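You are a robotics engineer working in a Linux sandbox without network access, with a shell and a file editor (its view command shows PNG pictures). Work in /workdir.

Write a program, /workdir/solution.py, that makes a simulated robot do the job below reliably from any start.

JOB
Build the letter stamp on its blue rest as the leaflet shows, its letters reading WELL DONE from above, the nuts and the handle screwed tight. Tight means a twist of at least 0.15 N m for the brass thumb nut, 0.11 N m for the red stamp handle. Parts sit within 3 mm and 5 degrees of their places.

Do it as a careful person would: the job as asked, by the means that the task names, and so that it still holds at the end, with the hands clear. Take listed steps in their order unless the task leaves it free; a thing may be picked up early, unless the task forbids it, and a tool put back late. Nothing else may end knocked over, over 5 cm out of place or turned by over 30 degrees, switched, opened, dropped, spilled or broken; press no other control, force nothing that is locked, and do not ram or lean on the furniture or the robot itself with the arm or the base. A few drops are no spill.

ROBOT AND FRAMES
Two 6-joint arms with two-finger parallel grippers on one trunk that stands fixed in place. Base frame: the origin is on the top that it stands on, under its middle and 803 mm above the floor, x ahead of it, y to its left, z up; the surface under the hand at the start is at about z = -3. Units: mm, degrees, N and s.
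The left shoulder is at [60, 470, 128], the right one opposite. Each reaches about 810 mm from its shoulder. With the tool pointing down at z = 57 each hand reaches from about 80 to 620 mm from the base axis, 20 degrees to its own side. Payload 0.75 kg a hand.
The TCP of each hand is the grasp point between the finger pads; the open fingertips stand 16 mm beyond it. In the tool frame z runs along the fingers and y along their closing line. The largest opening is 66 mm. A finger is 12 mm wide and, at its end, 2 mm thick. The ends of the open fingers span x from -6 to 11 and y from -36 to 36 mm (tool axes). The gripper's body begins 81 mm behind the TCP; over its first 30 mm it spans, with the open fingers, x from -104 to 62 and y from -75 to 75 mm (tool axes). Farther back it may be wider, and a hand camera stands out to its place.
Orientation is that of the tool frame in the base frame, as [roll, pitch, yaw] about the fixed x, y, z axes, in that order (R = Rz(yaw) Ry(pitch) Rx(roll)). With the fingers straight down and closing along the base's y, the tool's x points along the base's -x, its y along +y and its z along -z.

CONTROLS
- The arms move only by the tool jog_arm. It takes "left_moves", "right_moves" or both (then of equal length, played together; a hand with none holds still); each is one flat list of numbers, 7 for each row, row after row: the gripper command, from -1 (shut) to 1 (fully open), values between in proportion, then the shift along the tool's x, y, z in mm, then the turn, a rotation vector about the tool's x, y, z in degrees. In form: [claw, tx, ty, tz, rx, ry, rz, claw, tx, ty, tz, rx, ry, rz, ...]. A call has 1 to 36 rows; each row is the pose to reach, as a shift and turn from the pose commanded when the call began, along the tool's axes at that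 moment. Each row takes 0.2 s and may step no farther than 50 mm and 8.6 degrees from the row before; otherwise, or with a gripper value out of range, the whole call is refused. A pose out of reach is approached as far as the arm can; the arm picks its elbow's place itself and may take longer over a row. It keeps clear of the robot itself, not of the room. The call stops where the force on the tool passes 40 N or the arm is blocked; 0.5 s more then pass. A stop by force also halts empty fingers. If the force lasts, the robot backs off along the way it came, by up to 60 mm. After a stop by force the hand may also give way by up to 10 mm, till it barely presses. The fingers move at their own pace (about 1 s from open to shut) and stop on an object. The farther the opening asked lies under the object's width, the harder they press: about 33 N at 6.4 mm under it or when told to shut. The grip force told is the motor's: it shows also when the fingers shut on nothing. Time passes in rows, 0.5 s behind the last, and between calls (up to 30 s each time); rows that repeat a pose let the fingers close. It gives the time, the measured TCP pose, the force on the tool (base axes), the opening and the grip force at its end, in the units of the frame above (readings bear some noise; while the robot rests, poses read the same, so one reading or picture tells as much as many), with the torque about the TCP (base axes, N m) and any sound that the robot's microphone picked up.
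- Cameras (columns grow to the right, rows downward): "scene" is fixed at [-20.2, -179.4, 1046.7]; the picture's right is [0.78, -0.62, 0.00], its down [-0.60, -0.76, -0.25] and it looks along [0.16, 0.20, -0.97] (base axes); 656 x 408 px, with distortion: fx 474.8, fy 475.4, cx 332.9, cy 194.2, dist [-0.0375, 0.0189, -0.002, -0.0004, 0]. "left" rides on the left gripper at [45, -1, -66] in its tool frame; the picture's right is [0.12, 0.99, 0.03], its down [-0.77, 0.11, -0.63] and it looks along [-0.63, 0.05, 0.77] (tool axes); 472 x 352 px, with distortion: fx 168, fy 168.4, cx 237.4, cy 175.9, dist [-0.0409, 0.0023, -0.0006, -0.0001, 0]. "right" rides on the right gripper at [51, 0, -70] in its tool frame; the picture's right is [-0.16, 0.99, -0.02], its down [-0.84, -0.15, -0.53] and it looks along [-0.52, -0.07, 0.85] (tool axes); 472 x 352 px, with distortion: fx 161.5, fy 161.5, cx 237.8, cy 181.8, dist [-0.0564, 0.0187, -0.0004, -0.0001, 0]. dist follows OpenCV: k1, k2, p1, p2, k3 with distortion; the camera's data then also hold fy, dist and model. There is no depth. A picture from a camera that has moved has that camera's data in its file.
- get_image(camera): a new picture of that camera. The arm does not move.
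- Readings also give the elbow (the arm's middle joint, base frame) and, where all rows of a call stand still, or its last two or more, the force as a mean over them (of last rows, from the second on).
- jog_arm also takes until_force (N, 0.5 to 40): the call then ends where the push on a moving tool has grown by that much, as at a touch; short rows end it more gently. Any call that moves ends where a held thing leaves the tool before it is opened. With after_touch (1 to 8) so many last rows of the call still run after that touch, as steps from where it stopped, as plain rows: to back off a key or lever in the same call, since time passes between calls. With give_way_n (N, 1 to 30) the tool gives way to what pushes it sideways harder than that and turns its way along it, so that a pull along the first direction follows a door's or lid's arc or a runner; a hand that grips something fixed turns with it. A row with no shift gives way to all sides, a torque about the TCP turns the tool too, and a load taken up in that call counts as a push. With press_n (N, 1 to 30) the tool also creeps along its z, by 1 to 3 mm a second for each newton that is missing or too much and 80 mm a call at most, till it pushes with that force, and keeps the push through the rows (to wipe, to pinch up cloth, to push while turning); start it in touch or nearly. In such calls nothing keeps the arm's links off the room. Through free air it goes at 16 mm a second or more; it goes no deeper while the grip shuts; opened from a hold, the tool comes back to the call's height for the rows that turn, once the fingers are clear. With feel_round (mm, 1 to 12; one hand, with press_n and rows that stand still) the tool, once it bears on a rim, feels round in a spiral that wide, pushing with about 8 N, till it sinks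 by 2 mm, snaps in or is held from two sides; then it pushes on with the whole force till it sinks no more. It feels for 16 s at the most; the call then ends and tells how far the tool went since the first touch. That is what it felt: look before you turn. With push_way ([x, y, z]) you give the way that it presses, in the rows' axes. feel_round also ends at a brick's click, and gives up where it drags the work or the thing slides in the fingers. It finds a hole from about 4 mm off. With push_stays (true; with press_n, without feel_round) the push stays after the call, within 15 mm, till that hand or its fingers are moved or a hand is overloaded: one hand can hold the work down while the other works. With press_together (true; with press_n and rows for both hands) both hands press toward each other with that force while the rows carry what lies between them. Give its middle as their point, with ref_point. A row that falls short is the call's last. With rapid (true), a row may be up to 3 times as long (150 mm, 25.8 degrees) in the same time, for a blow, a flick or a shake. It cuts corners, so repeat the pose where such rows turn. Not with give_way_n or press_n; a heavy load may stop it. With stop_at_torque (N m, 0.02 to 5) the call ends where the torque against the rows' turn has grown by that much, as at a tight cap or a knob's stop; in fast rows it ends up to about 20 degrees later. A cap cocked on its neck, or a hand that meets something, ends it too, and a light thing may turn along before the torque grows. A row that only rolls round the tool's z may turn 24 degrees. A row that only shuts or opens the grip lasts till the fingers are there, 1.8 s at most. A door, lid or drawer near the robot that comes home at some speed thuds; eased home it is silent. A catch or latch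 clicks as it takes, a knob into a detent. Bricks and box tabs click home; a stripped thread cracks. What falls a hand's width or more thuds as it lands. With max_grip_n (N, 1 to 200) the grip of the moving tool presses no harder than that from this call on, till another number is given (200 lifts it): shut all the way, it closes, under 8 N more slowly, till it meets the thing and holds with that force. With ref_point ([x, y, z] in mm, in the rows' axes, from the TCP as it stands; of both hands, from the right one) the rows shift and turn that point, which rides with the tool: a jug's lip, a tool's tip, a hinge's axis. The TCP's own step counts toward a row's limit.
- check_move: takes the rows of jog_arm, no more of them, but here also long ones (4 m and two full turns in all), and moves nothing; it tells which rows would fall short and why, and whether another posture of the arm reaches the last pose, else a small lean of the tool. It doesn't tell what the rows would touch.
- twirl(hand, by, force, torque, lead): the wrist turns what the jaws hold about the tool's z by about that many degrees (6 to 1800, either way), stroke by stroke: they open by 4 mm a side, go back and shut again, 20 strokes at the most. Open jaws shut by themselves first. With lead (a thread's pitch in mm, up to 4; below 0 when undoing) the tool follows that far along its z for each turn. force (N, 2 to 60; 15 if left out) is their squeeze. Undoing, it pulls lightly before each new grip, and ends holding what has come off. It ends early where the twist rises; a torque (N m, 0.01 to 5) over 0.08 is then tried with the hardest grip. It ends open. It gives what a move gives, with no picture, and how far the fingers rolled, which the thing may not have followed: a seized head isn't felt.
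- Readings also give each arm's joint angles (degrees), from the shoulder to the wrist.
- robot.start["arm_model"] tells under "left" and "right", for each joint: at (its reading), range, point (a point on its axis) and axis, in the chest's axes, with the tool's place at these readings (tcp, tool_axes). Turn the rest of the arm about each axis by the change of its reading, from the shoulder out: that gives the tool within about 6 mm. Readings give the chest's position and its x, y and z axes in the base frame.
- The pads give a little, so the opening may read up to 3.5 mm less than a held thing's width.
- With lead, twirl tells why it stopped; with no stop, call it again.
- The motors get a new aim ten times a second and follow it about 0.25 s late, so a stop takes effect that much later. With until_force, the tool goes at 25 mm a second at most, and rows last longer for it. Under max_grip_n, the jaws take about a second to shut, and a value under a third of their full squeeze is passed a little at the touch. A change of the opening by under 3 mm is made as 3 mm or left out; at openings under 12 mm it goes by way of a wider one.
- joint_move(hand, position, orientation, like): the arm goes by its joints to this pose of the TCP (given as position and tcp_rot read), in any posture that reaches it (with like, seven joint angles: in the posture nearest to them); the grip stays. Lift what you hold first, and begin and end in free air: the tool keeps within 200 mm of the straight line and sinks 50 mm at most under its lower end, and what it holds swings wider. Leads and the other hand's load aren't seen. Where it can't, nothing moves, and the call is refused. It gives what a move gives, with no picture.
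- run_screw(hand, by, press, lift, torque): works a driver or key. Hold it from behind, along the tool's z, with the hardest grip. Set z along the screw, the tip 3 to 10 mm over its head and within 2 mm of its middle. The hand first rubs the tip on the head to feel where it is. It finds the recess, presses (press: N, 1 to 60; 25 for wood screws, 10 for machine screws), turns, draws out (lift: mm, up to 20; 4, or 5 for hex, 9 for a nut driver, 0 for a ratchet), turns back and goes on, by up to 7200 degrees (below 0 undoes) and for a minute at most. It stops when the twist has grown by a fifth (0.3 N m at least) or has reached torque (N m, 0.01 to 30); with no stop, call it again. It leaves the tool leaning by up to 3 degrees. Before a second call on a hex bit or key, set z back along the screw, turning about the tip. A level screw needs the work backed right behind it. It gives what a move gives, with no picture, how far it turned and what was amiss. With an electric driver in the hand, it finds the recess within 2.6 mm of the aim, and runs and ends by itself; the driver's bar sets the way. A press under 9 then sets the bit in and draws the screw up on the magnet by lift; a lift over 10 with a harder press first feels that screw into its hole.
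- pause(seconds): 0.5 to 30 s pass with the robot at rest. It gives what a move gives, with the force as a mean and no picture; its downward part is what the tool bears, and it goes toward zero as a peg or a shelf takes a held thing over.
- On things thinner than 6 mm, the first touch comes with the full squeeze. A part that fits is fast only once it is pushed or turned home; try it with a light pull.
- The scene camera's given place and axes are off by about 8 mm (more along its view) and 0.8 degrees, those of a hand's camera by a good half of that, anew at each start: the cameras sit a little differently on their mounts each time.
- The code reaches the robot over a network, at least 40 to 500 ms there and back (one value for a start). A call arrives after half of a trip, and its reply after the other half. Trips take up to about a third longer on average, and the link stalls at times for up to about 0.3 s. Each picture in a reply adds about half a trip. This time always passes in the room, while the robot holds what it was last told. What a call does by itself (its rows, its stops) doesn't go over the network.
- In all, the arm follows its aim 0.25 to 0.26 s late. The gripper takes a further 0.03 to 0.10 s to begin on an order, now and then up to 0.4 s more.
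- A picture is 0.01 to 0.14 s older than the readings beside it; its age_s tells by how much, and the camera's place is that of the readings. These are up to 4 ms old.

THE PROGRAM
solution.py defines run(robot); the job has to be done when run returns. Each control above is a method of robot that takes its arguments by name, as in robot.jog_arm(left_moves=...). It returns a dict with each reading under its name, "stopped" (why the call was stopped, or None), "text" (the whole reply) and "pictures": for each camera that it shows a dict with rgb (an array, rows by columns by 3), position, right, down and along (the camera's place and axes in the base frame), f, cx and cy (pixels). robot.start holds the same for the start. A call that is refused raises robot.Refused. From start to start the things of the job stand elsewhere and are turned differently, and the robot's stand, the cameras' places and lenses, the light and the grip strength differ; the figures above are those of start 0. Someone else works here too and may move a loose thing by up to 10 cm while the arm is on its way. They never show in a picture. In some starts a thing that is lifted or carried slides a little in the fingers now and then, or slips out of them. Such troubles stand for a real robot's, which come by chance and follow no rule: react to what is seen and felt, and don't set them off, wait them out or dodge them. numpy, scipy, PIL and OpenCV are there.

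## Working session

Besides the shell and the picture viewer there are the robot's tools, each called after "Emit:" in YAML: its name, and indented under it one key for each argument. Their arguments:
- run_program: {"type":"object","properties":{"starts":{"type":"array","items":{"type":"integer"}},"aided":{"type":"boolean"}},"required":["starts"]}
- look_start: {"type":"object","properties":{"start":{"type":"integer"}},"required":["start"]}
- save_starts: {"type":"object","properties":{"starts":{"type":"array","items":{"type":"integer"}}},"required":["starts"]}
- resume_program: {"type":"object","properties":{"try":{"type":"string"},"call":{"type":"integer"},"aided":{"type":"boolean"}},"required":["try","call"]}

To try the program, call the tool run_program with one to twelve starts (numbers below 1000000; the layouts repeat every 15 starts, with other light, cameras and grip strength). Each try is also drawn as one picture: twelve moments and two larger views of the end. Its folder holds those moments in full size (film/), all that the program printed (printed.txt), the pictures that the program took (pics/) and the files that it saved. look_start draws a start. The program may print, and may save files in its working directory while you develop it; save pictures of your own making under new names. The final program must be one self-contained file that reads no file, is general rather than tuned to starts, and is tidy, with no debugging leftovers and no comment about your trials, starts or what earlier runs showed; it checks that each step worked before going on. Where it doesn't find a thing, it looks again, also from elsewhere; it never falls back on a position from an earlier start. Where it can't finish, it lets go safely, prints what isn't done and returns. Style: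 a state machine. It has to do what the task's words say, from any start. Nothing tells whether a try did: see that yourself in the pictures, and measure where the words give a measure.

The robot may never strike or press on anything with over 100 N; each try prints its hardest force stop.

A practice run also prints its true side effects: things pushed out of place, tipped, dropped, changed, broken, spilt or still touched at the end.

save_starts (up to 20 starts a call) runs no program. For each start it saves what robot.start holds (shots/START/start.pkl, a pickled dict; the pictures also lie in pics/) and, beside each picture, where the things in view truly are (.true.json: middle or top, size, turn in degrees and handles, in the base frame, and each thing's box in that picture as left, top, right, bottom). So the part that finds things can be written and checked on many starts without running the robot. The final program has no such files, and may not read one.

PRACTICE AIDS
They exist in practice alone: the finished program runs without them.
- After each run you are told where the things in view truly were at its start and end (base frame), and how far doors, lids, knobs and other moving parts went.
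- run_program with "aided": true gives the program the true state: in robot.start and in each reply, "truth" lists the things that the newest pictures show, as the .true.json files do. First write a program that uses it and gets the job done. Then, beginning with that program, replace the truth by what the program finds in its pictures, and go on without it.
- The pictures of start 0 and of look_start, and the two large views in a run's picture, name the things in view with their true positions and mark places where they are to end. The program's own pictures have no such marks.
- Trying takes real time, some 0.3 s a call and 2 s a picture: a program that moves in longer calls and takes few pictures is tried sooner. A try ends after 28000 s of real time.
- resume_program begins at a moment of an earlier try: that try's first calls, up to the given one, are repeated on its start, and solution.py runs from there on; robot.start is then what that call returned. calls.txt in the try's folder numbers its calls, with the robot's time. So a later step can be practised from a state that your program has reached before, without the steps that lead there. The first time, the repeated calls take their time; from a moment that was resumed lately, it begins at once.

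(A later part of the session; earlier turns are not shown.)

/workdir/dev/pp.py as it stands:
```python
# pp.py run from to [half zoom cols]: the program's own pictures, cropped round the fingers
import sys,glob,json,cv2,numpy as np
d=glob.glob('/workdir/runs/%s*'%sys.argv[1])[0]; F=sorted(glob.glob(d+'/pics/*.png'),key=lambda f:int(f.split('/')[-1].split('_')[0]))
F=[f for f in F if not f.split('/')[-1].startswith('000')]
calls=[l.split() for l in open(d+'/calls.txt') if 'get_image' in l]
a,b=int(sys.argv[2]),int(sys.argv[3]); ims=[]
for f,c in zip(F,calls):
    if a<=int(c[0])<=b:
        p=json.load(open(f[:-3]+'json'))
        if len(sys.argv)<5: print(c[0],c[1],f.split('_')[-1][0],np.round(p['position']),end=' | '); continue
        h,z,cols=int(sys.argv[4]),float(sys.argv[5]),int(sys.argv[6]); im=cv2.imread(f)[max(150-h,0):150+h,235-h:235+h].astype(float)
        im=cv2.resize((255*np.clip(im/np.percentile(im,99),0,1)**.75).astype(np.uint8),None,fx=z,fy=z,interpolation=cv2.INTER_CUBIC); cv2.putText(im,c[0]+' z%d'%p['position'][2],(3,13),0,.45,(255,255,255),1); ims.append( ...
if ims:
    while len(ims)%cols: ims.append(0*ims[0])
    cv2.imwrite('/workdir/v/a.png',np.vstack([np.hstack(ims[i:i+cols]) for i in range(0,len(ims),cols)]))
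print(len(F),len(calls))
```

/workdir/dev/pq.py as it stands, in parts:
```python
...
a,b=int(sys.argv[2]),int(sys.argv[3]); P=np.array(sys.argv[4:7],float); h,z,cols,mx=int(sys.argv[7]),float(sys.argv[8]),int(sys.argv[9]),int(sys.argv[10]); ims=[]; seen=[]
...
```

Emit:
run_program:
  starts: [132,133,135,139,146,149]

```text
start 132: the program ran to its end; ended at 1121 s after 685 calls; force stops 0; side effects: none; picture: runs/071_start132/film.png
truly, at the start (base frame, mm): blue stamp rest middle [195.0, -54.0, 10.0], turned -98.0 degrees; white letter frame middle [64.0, -262.0, 35.0], turned 104.0 degrees; red letter block middle [129.0, 203.0, 21.0], turned -80.0 degrees; yellow letter block middle [76.0, 276.0, 21.0], turned 95.0 degrees; green letter block middle [131.0, 165.0, 21.0], turned 94.0 degrees; green letter block middle [86.0, 124.0, 21.0], turned 10.0 degrees; blue letter block middle [126.0, 241.0, 21.0], turned 100.0 degrees; orange letter block middle [124.0, 279.0, 21.0], turned 94.0 degrees; purple letter block middle [81.0, 200.0, 21.0], turned 97.0 degrees; yellow letter block middle [133.0, 127.0, 21.0], turned 9.0 degrees; brown back plate middle [143.0, -259.0, 25.0], turned 99.0 degrees; brass thumb nut middle [-5.0, -213.0, 13.0], turned 0.0 degrees; brass thumb nut middle [11.0, -327.0, 13.0], turned -51.0 degrees; red stamp handle middle [3.0, -270.0, 28.0], turned 87.0 degrees; letter stamp leaflet middle [537.0, -172.0, 126.0], turned -92.0 degrees; blank white sheet middle [332.0, 292.0, 0.0], its own corners [[262.0, 399.0, 2.0], [255.0, 189.0, 3.0], [403.0, 185.0, 0.0], [410.0, 395.0, 0.0]], 100% lying open
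truly, at the end (base frame, mm): blue stamp rest middle [195.0, -53.0, 10.0], turned -98.0 degrees; white letter frame middle [194.0, -53.0, 33.0], turned 82.0 degrees; red letter block middle [215.0, -26.0, 23.0], turned -99.0 degrees; yellow letter block middle [212.0, -46.0, 23.0], turned -99.0 degrees; green letter block middle [209.0, -65.0, 23.0], turned -98.0 degrees; green letter block middle [206.0, -85.0, 23.0], turned -98.0 degrees; blue letter block middle [183.0, -22.0, 23.0], turned -98.0 degrees; orange letter block middle [180.0, -41.0, 23.0], turned 79.0 degrees; purple letter block middle [177.0, -60.0, 23.0], turned 82.0 degrees; yellow letter block middle [174.0, -80.0, 23.0], turned -98.0 degrees; brown back plate middle [194.0, -52.0, 44.0], turned 82.0 degrees; brass thumb nut middle [186.0, -110.0, 51.0], turned 61.0 degrees; brass thumb nut middle [203.0, 3.0, 50.0], turned 110.0 degrees; red stamp handle middle [194.0, -52.0, 65.0], turned 9.0 degrees; blank white sheet middle [332.0, 292.0, 0.0], its own corners [[262.0, 399.0, 2.0], [255.0, 189.0, 3.0], [403.0, 185.0, 0.0], [410.0, 395.0, 0.0]], 100% lying open; stamped sheet middle [294.0, -381.0, 0.0], its own corners [[208.0, -265.0, 2.0], [181.0, -476.0, 0.0], [385.0, -499.0, 3.0], [406.0, -285.0, 0.0]], 100% lying open
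The stamp is built.

start 133: the program ran to its end; ended at 1149 s after 667 calls; force stops 0; side effects: none; picture: runs/071_start133/film.png
truly, at the start (base frame, mm): blue stamp rest middle [202.0, -59.0, 2.0], turned -103.0 degrees; white letter frame middle [58.0, -262.0, 28.0], turned 81.0 degrees; red letter block middle [146.0, 236.0, 12.0], turned -6.0 degrees; yellow letter block middle [106.0, 285.0, 12.0], turned 78.0 degrees; green letter block middle [129.0, 159.0, 12.0], turned -107.0 degrees; green letter block middle [89.0, 208.0, 12.0], turned 174.0 degrees; blue letter block middle [137.0, 197.0, 12.0], turned -19.0 degrees; orange letter block middle [72.0, 131.0, 12.0], turned 78.0 degrees; purple letter block middle [154.0, 275.0, 12.0], turned -103.0 degrees; yellow letter block middle [121.0, 120.0, 12.0], turned 164.0 degrees; brown back plate middle [144.0, -272.0, 17.0], turned 92.0 degrees; brass thumb nut middle [5.0, -191.0, 5.0], turned 68.0 degrees; brass thumb nut middle [-3.0, -309.0, 5.0], turned -102.0 degrees; red stamp handle middle [1.0, -250.0, 20.0], turned 171.0 degrees; letter stamp leaflet middle [512.0, -9.0, 116.0], turned -99.0 degrees; blank white sheet middle [307.0, 285.0, -9.0], its own corners [[232.0, 389.0, -7.0], [234.0, 179.0, -6.0], [382.0, 181.0, -9.0], [380.0, 391.0, -9.0]], 100% lying open
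truly, at the end (base frame, mm): blue stamp rest middle [201.0, -59.0, 2.0], turned -103.0 degrees; white letter frame middle [201.0, -60.0, 26.0], turned 76.0 degrees; red letter block middle [225.0, -34.0, 15.0], turned -104.0 degrees; yellow letter block middle [220.0, -54.0, 15.0], turned -104.0 degrees; green letter block middle [210.0, -94.0, 15.0], turned -103.0 degrees; green letter block middle [215.0, -74.0, 15.0], turned -104.0 degrees; blue letter block middle [193.0, -26.0, 15.0], turned -104.0 degrees; orange letter block middle [188.0, -46.0, 15.0], turned 76.0 degrees; purple letter block middle [183.0, -66.0, 15.0], turned -104.0 degrees; yellow letter block middle [178.0, -86.0, 15.0], turned -104.0 degrees; brown back plate middle [201.0, -59.0, 36.0], turned 76.0 degrees; brass thumb nut middle [187.0, -117.0, 44.0], turned 98.0 degrees; brass thumb nut middle [216.0, -2.0, 43.0], turned -78.0 degrees; red stamp handle middle [201.0, -59.0, 59.0], turned 67.0 degrees; blank white sheet middle [307.0, 285.0, -9.0], its own corners [[232.0, 389.0, -7.0], [234.0, 179.0, -6.0], [382.0, 181.0, -9.0], [380.0, 391.0, -9.0]], 100% lying open; stamped sheet middle [296.0, -389.0, -9.0], its own corners [[205.0, -277.0, -7.0], [187.0, -488.0, -9.0], [391.0, -503.0, -6.0], [404.0, -289.0, -9.0]], 100% lying open
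The stamp is built.

start 135: the program ran to its end; ended at 1269 s after 760 calls; force stops 0; side effects: none; picture: runs/071_start135/film.png
truly, at the start (base frame, mm): blue stamp rest middle [206.0, -38.0, 8.0], turned -110.0 degrees; white letter frame middle [72.0, -256.0, 33.0], turned 94.0 degrees; red letter block middle [139.0, 132.0, 18.0], turned 102.0 degrees; yellow letter block middle [78.0, 195.0, 18.0], turned 102.0 degrees; green letter block middle [124.0, 205.0, 18.0], turned 102.0 degrees; green letter block middle [116.0, 242.0, 18.0], turned 108.0 degrees; blue letter block middle [131.0, 168.0, 18.0], turned -75.0 degrees; orange letter block middle [93.0, 122.0, 18.0], turned 18.0 degrees; purple letter block middle [108.0, 279.0, 18.0], turned -168.0 degrees; yellow letter block middle [62.0, 269.0, 18.0], turned 102.0 degrees; brown back plate middle [150.0, -249.0, 22.0], turned 94.0 degrees; brass thumb nut middle [17.0, -215.0, 11.0], turned -69.0 degrees; brass thumb nut middle [17.0, -316.0, 11.0], turned 168.0 degrees; red stamp handle middle [16.0, -272.0, 26.0], turned 123.0 degrees; red ink pad lid middle [436.0, 342.0, 10.0], turned to -0.0 degrees (shut 0.0, open 178.0); blank white sheet middle [296.0, 299.0, -2.0], its own corners [[213.0, 397.0, 0.0], [231.0, 188.0, 1.0], [379.0, 200.0, -2.0], [361.0, 410.0, -2.0]], 100% lying open
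truly, at the end (base frame, mm): blue stamp rest middle [257.0, -70.0, 8.0], turned -95.0 degrees; white letter frame middle [257.0, -69.0, 31.0], turned 85.0 degrees; red letter block middle [275.0, -42.0, 21.0], turned -95.0 degrees; yellow letter block middle [238.0, -97.0, 21.0], turned -95.0 degrees; green letter block middle [272.0, -81.0, 21.0], turned -95.0 degrees; green letter block middle [269.0, -100.0, 21.0], turned -95.0 degrees; blue letter block middle [243.0, -39.0, 21.0], turned -95.0 degrees; orange letter block middle [241.0, -58.0, 21.0], turned 85.0 degrees; purple letter block middle [239.0, -78.0, 21.0], turned 86.0 degrees; yellow letter block middle [274.0, -61.0, 21.0], turned -96.0 degrees; brown back plate middle [256.0, -68.0, 41.0], turned 85.0 degrees; brass thumb nut middle [251.0, -125.0, 48.0], turned 117.0 degrees; brass thumb nut middle [262.0, -13.0, 47.0], turned 68.0 degrees; red stamp handle middle [256.0, -68.0, 62.0], turned 100.0 degrees; blank white sheet middle [296.0, 299.0, -2.0], its own corners [[213.0, 397.0, 0.0], [231.0, 188.0, 1.0], [379.0, 200.0, -2.0], [361.0, 410.0, -2.0]], 100% lying open; stamped sheet middle [336.0, -374.0, -2.0], its own corners [[237.0, -269.0, 0.0], [235.0, -482.0, -2.0], [440.0, -481.0, 1.0], [436.0, -266.0, -2.0]], 100% lying open
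truly, parts that move: red ink pad lid turns from 0 (shut) to 178 (open) degrees: -0 at the start, -0 to -0 on the way, -0 at the end
rest: the rest is no longer where it stood
The stamp is built.

start 139: the program ran to its end; ended at 1494 s after 798 calls; force stops 0; side effects: none; picture: runs/071_start139/film.png
truly, at the start (base frame, mm): blue stamp rest middle [143.0, 28.0, 1.0], turned -103.0 degrees; white letter frame middle [89.0, -247.0, 26.0], turned 100.0 degrees; red letter block middle [84.0, 323.0, 11.0], turned -93.0 degrees; yellow letter block middle [40.0, 245.0, 11.0], turned 0.0 degrees; green letter block middle [92.0, 171.0, 11.0], turned -179.0 degrees; green letter block middle [86.0, 285.0, 11.0], turned 93.0 degrees; blue letter block middle [88.0, 247.0, 11.0], turned -3.0 degrees; orange letter block middle [37.0, 321.0, 11.0], turned -173.0 degrees; purple letter block middle [90.0, 209.0, 11.0], turned 96.0 degrees; yellow letter block middle [44.0, 169.0, 11.0], turned -85.0 degrees; brown back plate middle [183.0, -229.0, 16.0], turned -88.0 degrees; brass thumb nut middle [12.0, -223.0, 4.0], turned 142.0 degrees; brass thumb nut middle [32.0, -316.0, 4.0], turned -5.0 degrees; red stamp handle middle [34.0, -265.0, 19.0], turned -174.0 degrees; cream stamp middle [389.0, -520.0, 10.0], turned 104.0 degrees; cream stamp cap middle [389.0, -520.0, -4.0], turned 104.0 degrees
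truly, at the end (base frame, mm): blue stamp rest middle [142.0, 27.0, 1.0], turned -104.0 degrees; white letter frame middle [142.0, 27.0, 24.0], turned 76.0 degrees; red letter block middle [165.0, 52.0, 14.0], turned -104.0 degrees; yellow letter block middle [119.0, 2.0, 14.0], turned -104.0 degrees; green letter block middle [151.0, -6.0, 14.0], turned -104.0 degrees; green letter block middle [155.0, 14.0, 14.0], turned -104.0 degrees; blue letter block middle [134.0, 60.0, 14.0], turned -104.0 degrees; orange letter block middle [129.0, 41.0, 14.0], turned 76.0 degrees; purple letter block middle [124.0, 21.0, 14.0], turned 77.0 degrees; yellow letter block middle [161.0, 33.0, 14.0], turned -103.0 degrees; brown back plate middle [142.0, 28.0, 35.0], turned -104.0 degrees; brass thumb nut middle [129.0, -28.0, 42.0], turned 37.0 degrees; brass thumb nut middle [156.0, 83.0, 41.0], turned -65.0 degrees; red stamp handle middle [142.0, 28.0, 56.0], turned 77.0 degrees; blank white sheet middle [289.0, 328.0, -9.0], its own corners [[205.0, 426.0, -7.0], [225.0, 217.0, -6.0], [372.0, 231.0, -9.0], [352.0, 440.0, -9.0]], 100% lying open; stamped sheet middle [335.0, -344.0, -9.0], its own corners [[234.0, -240.0, -7.0], [235.0, -453.0, -9.0], [439.0, -450.0, -6.0], [434.0, -235.0, -9.0]], 100% lying open
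truly, parts that move: red ink pad lid turns from 0 (shut) to 178 (open) degrees: -0 at the start, -0 to -0 on the way, -0 at the end
nut: stopped in row 6 (right hand): the held thing left the tool; the commanded pose is now the measured one
The stamp is built.

start 146: the program ran to its end; ended at 1338 s after 776 calls; force stops 0; side effects: none; picture: runs/071_start146/film.png
truly, at the start (base frame, mm): blue stamp rest middle [161.0, -4.0, 5.0], turned -84.0 degrees; white letter frame middle [85.0, -243.0, 30.0], turned 79.0 degrees; red letter block middle [80.0, 196.0, 15.0], turned -105.0 degrees; yellow letter block middle [92.0, 270.0, 15.0], turned -15.0 degrees; green letter block middle [27.0, 167.0, 15.0], turned 75.0 degrees; green letter block middle [52.0, 315.0, 15.0], turned -7.0 degrees; blue letter block middle [99.0, 307.0, 15.0], turned -106.0 degrees; orange letter block middle [40.0, 241.0, 15.0], turned -5.0 degrees; purple letter block middle [73.0, 159.0, 15.0], turned -7.0 degrees; yellow letter block middle [86.0, 233.0, 15.0], turned 80.0 degrees; brown back plate middle [173.0, -262.0, 19.0], turned 83.0 degrees; brass thumb nut middle [37.0, -176.0, 8.0], turned 41.0 degrees; brass thumb nut middle [26.0, -275.0, 8.0], turned -29.0 degrees; red stamp handle middle [26.0, -232.0, 23.0], turned 6.0 degrees; red ink pad lid middle [449.0, 380.0, 6.0], turned to -0.0 degrees (shut 0.0, open 178.0); desk lamp middle [483.0, 608.0, 222.0], turned -88.0 degrees
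truly, at the end (base frame, mm): blue stamp rest middle [161.0, -4.0, 5.0], turned -85.0 degrees; white letter frame middle [161.0, -4.0, 28.0], turned 95.0 degrees; red letter block middle [174.0, 26.0, 18.0], turned -85.0 degrees; yellow letter block middle [148.0, -36.0, 18.0], turned -84.0 degrees; green letter block middle [180.0, -32.0, 18.0], turned -85.0 degrees; green letter block middle [178.0, -13.0, 18.0], turned -84.0 degrees; blue letter block middle [142.0, 23.0, 18.0], turned -85.0 degrees; orange letter block middle [144.0, 4.0, 18.0], turned 95.0 degrees; purple letter block middle [146.0, -16.0, 18.0], turned -84.0 degrees; yellow letter block middle [176.0, 7.0, 18.0], turned -85.0 degrees; brown back plate middle [160.0, -3.0, 38.0], turned 95.0 degrees; brass thumb nut middle [166.0, -61.0, 45.0], turned -96.0 degrees; brass thumb nut middle [156.0, 52.0, 44.0], turned -130.0 degrees; red stamp handle middle [160.0, -3.0, 59.0], turned 167.0 degrees; blank white sheet middle [299.0, 353.0, -5.0], its own corners [[217.0, 452.0, -3.0], [234.0, 242.0, -2.0], [381.0, 254.0, -5.0], [364.0, 463.0, -5.0]], 100% lying open; stamped sheet middle [336.0, -320.0, -5.0], its own corners [[237.0, -214.0, -3.0], [234.0, -427.0, -5.0], [439.0, -427.0, -2.0], [436.0, -212.0, -5.0]], 100% lying open
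truly, parts that move: red ink pad lid turns from 0 (shut) to 178 (open) degrees: -0 at the start, -0 to -0 on the way, -0 at the end; violet ink pad lid turns from 0 (shut) to 178 (open) degrees: -0 at the start, -0 to -0 on the way, -0 at the end
nut: it is no longer where it lay
The stamp is built.

start 149: the program ran to its end; ended at 1363 s after 758 calls; force stops 0; side effects: none; picture: runs/071_start149/film.png
truly, at the start (base frame, mm): blue stamp rest middle [102.0, -15.0, 6.0], turned -90.0 degrees; white letter frame middle [77.0, -281.0, 31.0], turned 71.0 degrees; red letter block middle [122.0, 167.0, 16.0], turned -4.0 degrees; yellow letter block middle [72.0, 133.0, 16.0], turned -1.0 degrees; green letter block middle [84.0, 283.0, 16.0], turned -3.0 degrees; green letter block middle [131.0, 280.0, 16.0], turned -1.0 degrees; blue letter block middle [120.0, 129.0, 16.0], turned -95.0 degrees; orange letter block middle [78.0, 208.0, 16.0], turned 88.0 degrees; purple letter block middle [125.0, 204.0, 16.0], turned 86.0 degrees; yellow letter block middle [129.0, 242.0, 16.0], turned -2.0 degrees; brown back plate middle [166.0, -296.0, 20.0], turned 84.0 degrees; brass thumb nut middle [45.0, -195.0, 9.0], turned -94.0 degrees; brass thumb nut middle [5.0, -301.0, 9.0], turned 129.0 degrees; red stamp handle middle [25.0, -248.0, 23.0], turned -78.0 degrees; letter stamp leaflet middle [476.0, -9.0, 120.0], turned -83.0 degrees; blank white sheet middle [290.0, 305.0, -5.0], its own corners [[209.0, 405.0, -2.0], [224.0, 195.0, -1.0], [371.0, 206.0, -5.0], [356.0, 415.0, -5.0]], 100% lying open
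truly, at the end (base frame, mm): blue stamp rest middle [135.0, -24.0, 6.0], turned -89.0 degrees; white letter frame middle [135.0, -24.0, 29.0], turned 90.0 degrees; red letter block middle [151.0, 5.0, 19.0], turned -90.0 degrees; yellow letter block middle [151.0, -14.0, 19.0], turned -90.0 degrees; green letter block middle [151.0, -54.0, 19.0], turned -90.0 degrees; green letter block middle [151.0, -34.0, 19.0], turned -89.0 degrees; blue letter block middle [119.0, 5.0, 19.0], turned -90.0 degrees; orange letter block middle [119.0, -14.0, 19.0], turned 90.0 degrees; purple letter block middle [119.0, -34.0, 19.0], turned 92.0 degrees; yellow letter block middle [119.0, -54.0, 19.0], turned -90.0 degrees; brown back plate middle [134.0, -23.0, 39.0], turned 90.0 degrees; brass thumb nut middle [135.0, 33.0, 45.0], turned 162.0 degrees; brass thumb nut middle [135.0, -81.0, 46.0], turned -42.0 degrees; red stamp handle middle [134.0, -23.0, 60.0], turned -83.0 degrees; blank white sheet middle [290.0, 305.0, -5.0], its own corners [[209.0, 405.0, -2.0], [224.0, 195.0, -1.0], [371.0, 206.0, -5.0], [356.0, 415.0, -5.0]], 100% lying open; stamped sheet middle [320.0, -368.0, -5.0], its own corners [[222.0, -262.0, -2.0], [218.0, -474.0, -5.0], [422.0, -476.0, -1.0], [422.0, -261.0, -5.0]], 100% lying open
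truly, parts that move: red ink pad lid turns from 0 (shut) to 178 (open) degrees: -0 at the start, -0 to -0 on the way, -0 at the end
The stamp is built.
```

```bash
cd /workdir && cmp solution.py dev/clean_070.py && cmp solution.py runs/071_start149/solution.py && echo same; python dev/pp.py 071_start135 0 32; python dev/pp.py 071_start146 330 776 | tr '|' '\n' | awk -F'[][]' '{split($2,a," "); if (a[1]+0<110 && a[2]+0<-110) printf "%s |", $0}'; echo; python dev/pq.py 071_start146 330 776 37 -176 10 60 1.6 6 6 && cp v/a.png /tmp/1.png; python dev/pq.py 071_start146 330 776 26 -275 10 60 1.6 6 6 && python -c "
import cv2,numpy as np
cv2.imwrite('/workdir/v/a.png',np.vstack([cv2.imread('/tmp/1.png'),cv2.imread('/workdir/v/a.png')]))"
```

```text
same
4 10.4 r [132.   3. 196.] | 6 16.1 r [180. -37. 181.] | 8 21.1 r [181. -26. 208.] | 10 23.8 r [180. -31. 121.] | 12 27.8 r [188. -64. 169.] | 17 37.7 r [188. -64. 193.] | 19 44.1 r [227. -69. 177.] | 21 50.5 r [237. -95. 177.] | 22 50.7 r [237. -95. 177.] | 24 54.4 r [227. -64. 213.] | 26 57.1 r [226. -72. 124.] | 28 60.8 r [ 243. -101.  171.] | 30 67.7 r [250. -41. 137.] | 183 183
331 649.2 r [  52. -269.  160.]  | 333 652.9 r [  79. -283.  160.]  | 334 653.2 r [  79. -283.  160.]  | 336 657.8 r [  71. -294.  114.]  | 338 662.8 r [  71. -295.   90.]  | 476 887.7 r [  29. -223.  114.]  | 478 890.5 r [  28. -223.   88.]  | 709 1206.5 r [  28. -278.  134.]  | 712 1210.5 r [  28. -281.  109.]  |
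```

View /workdir/v/a.png

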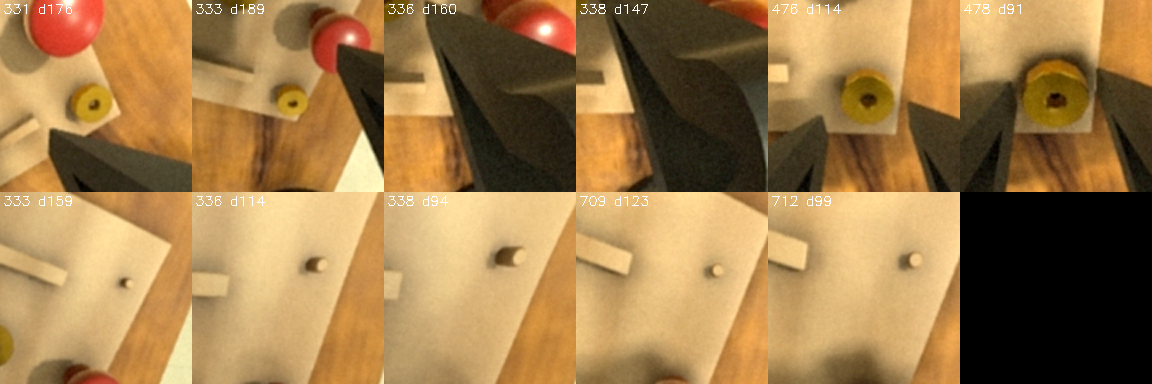

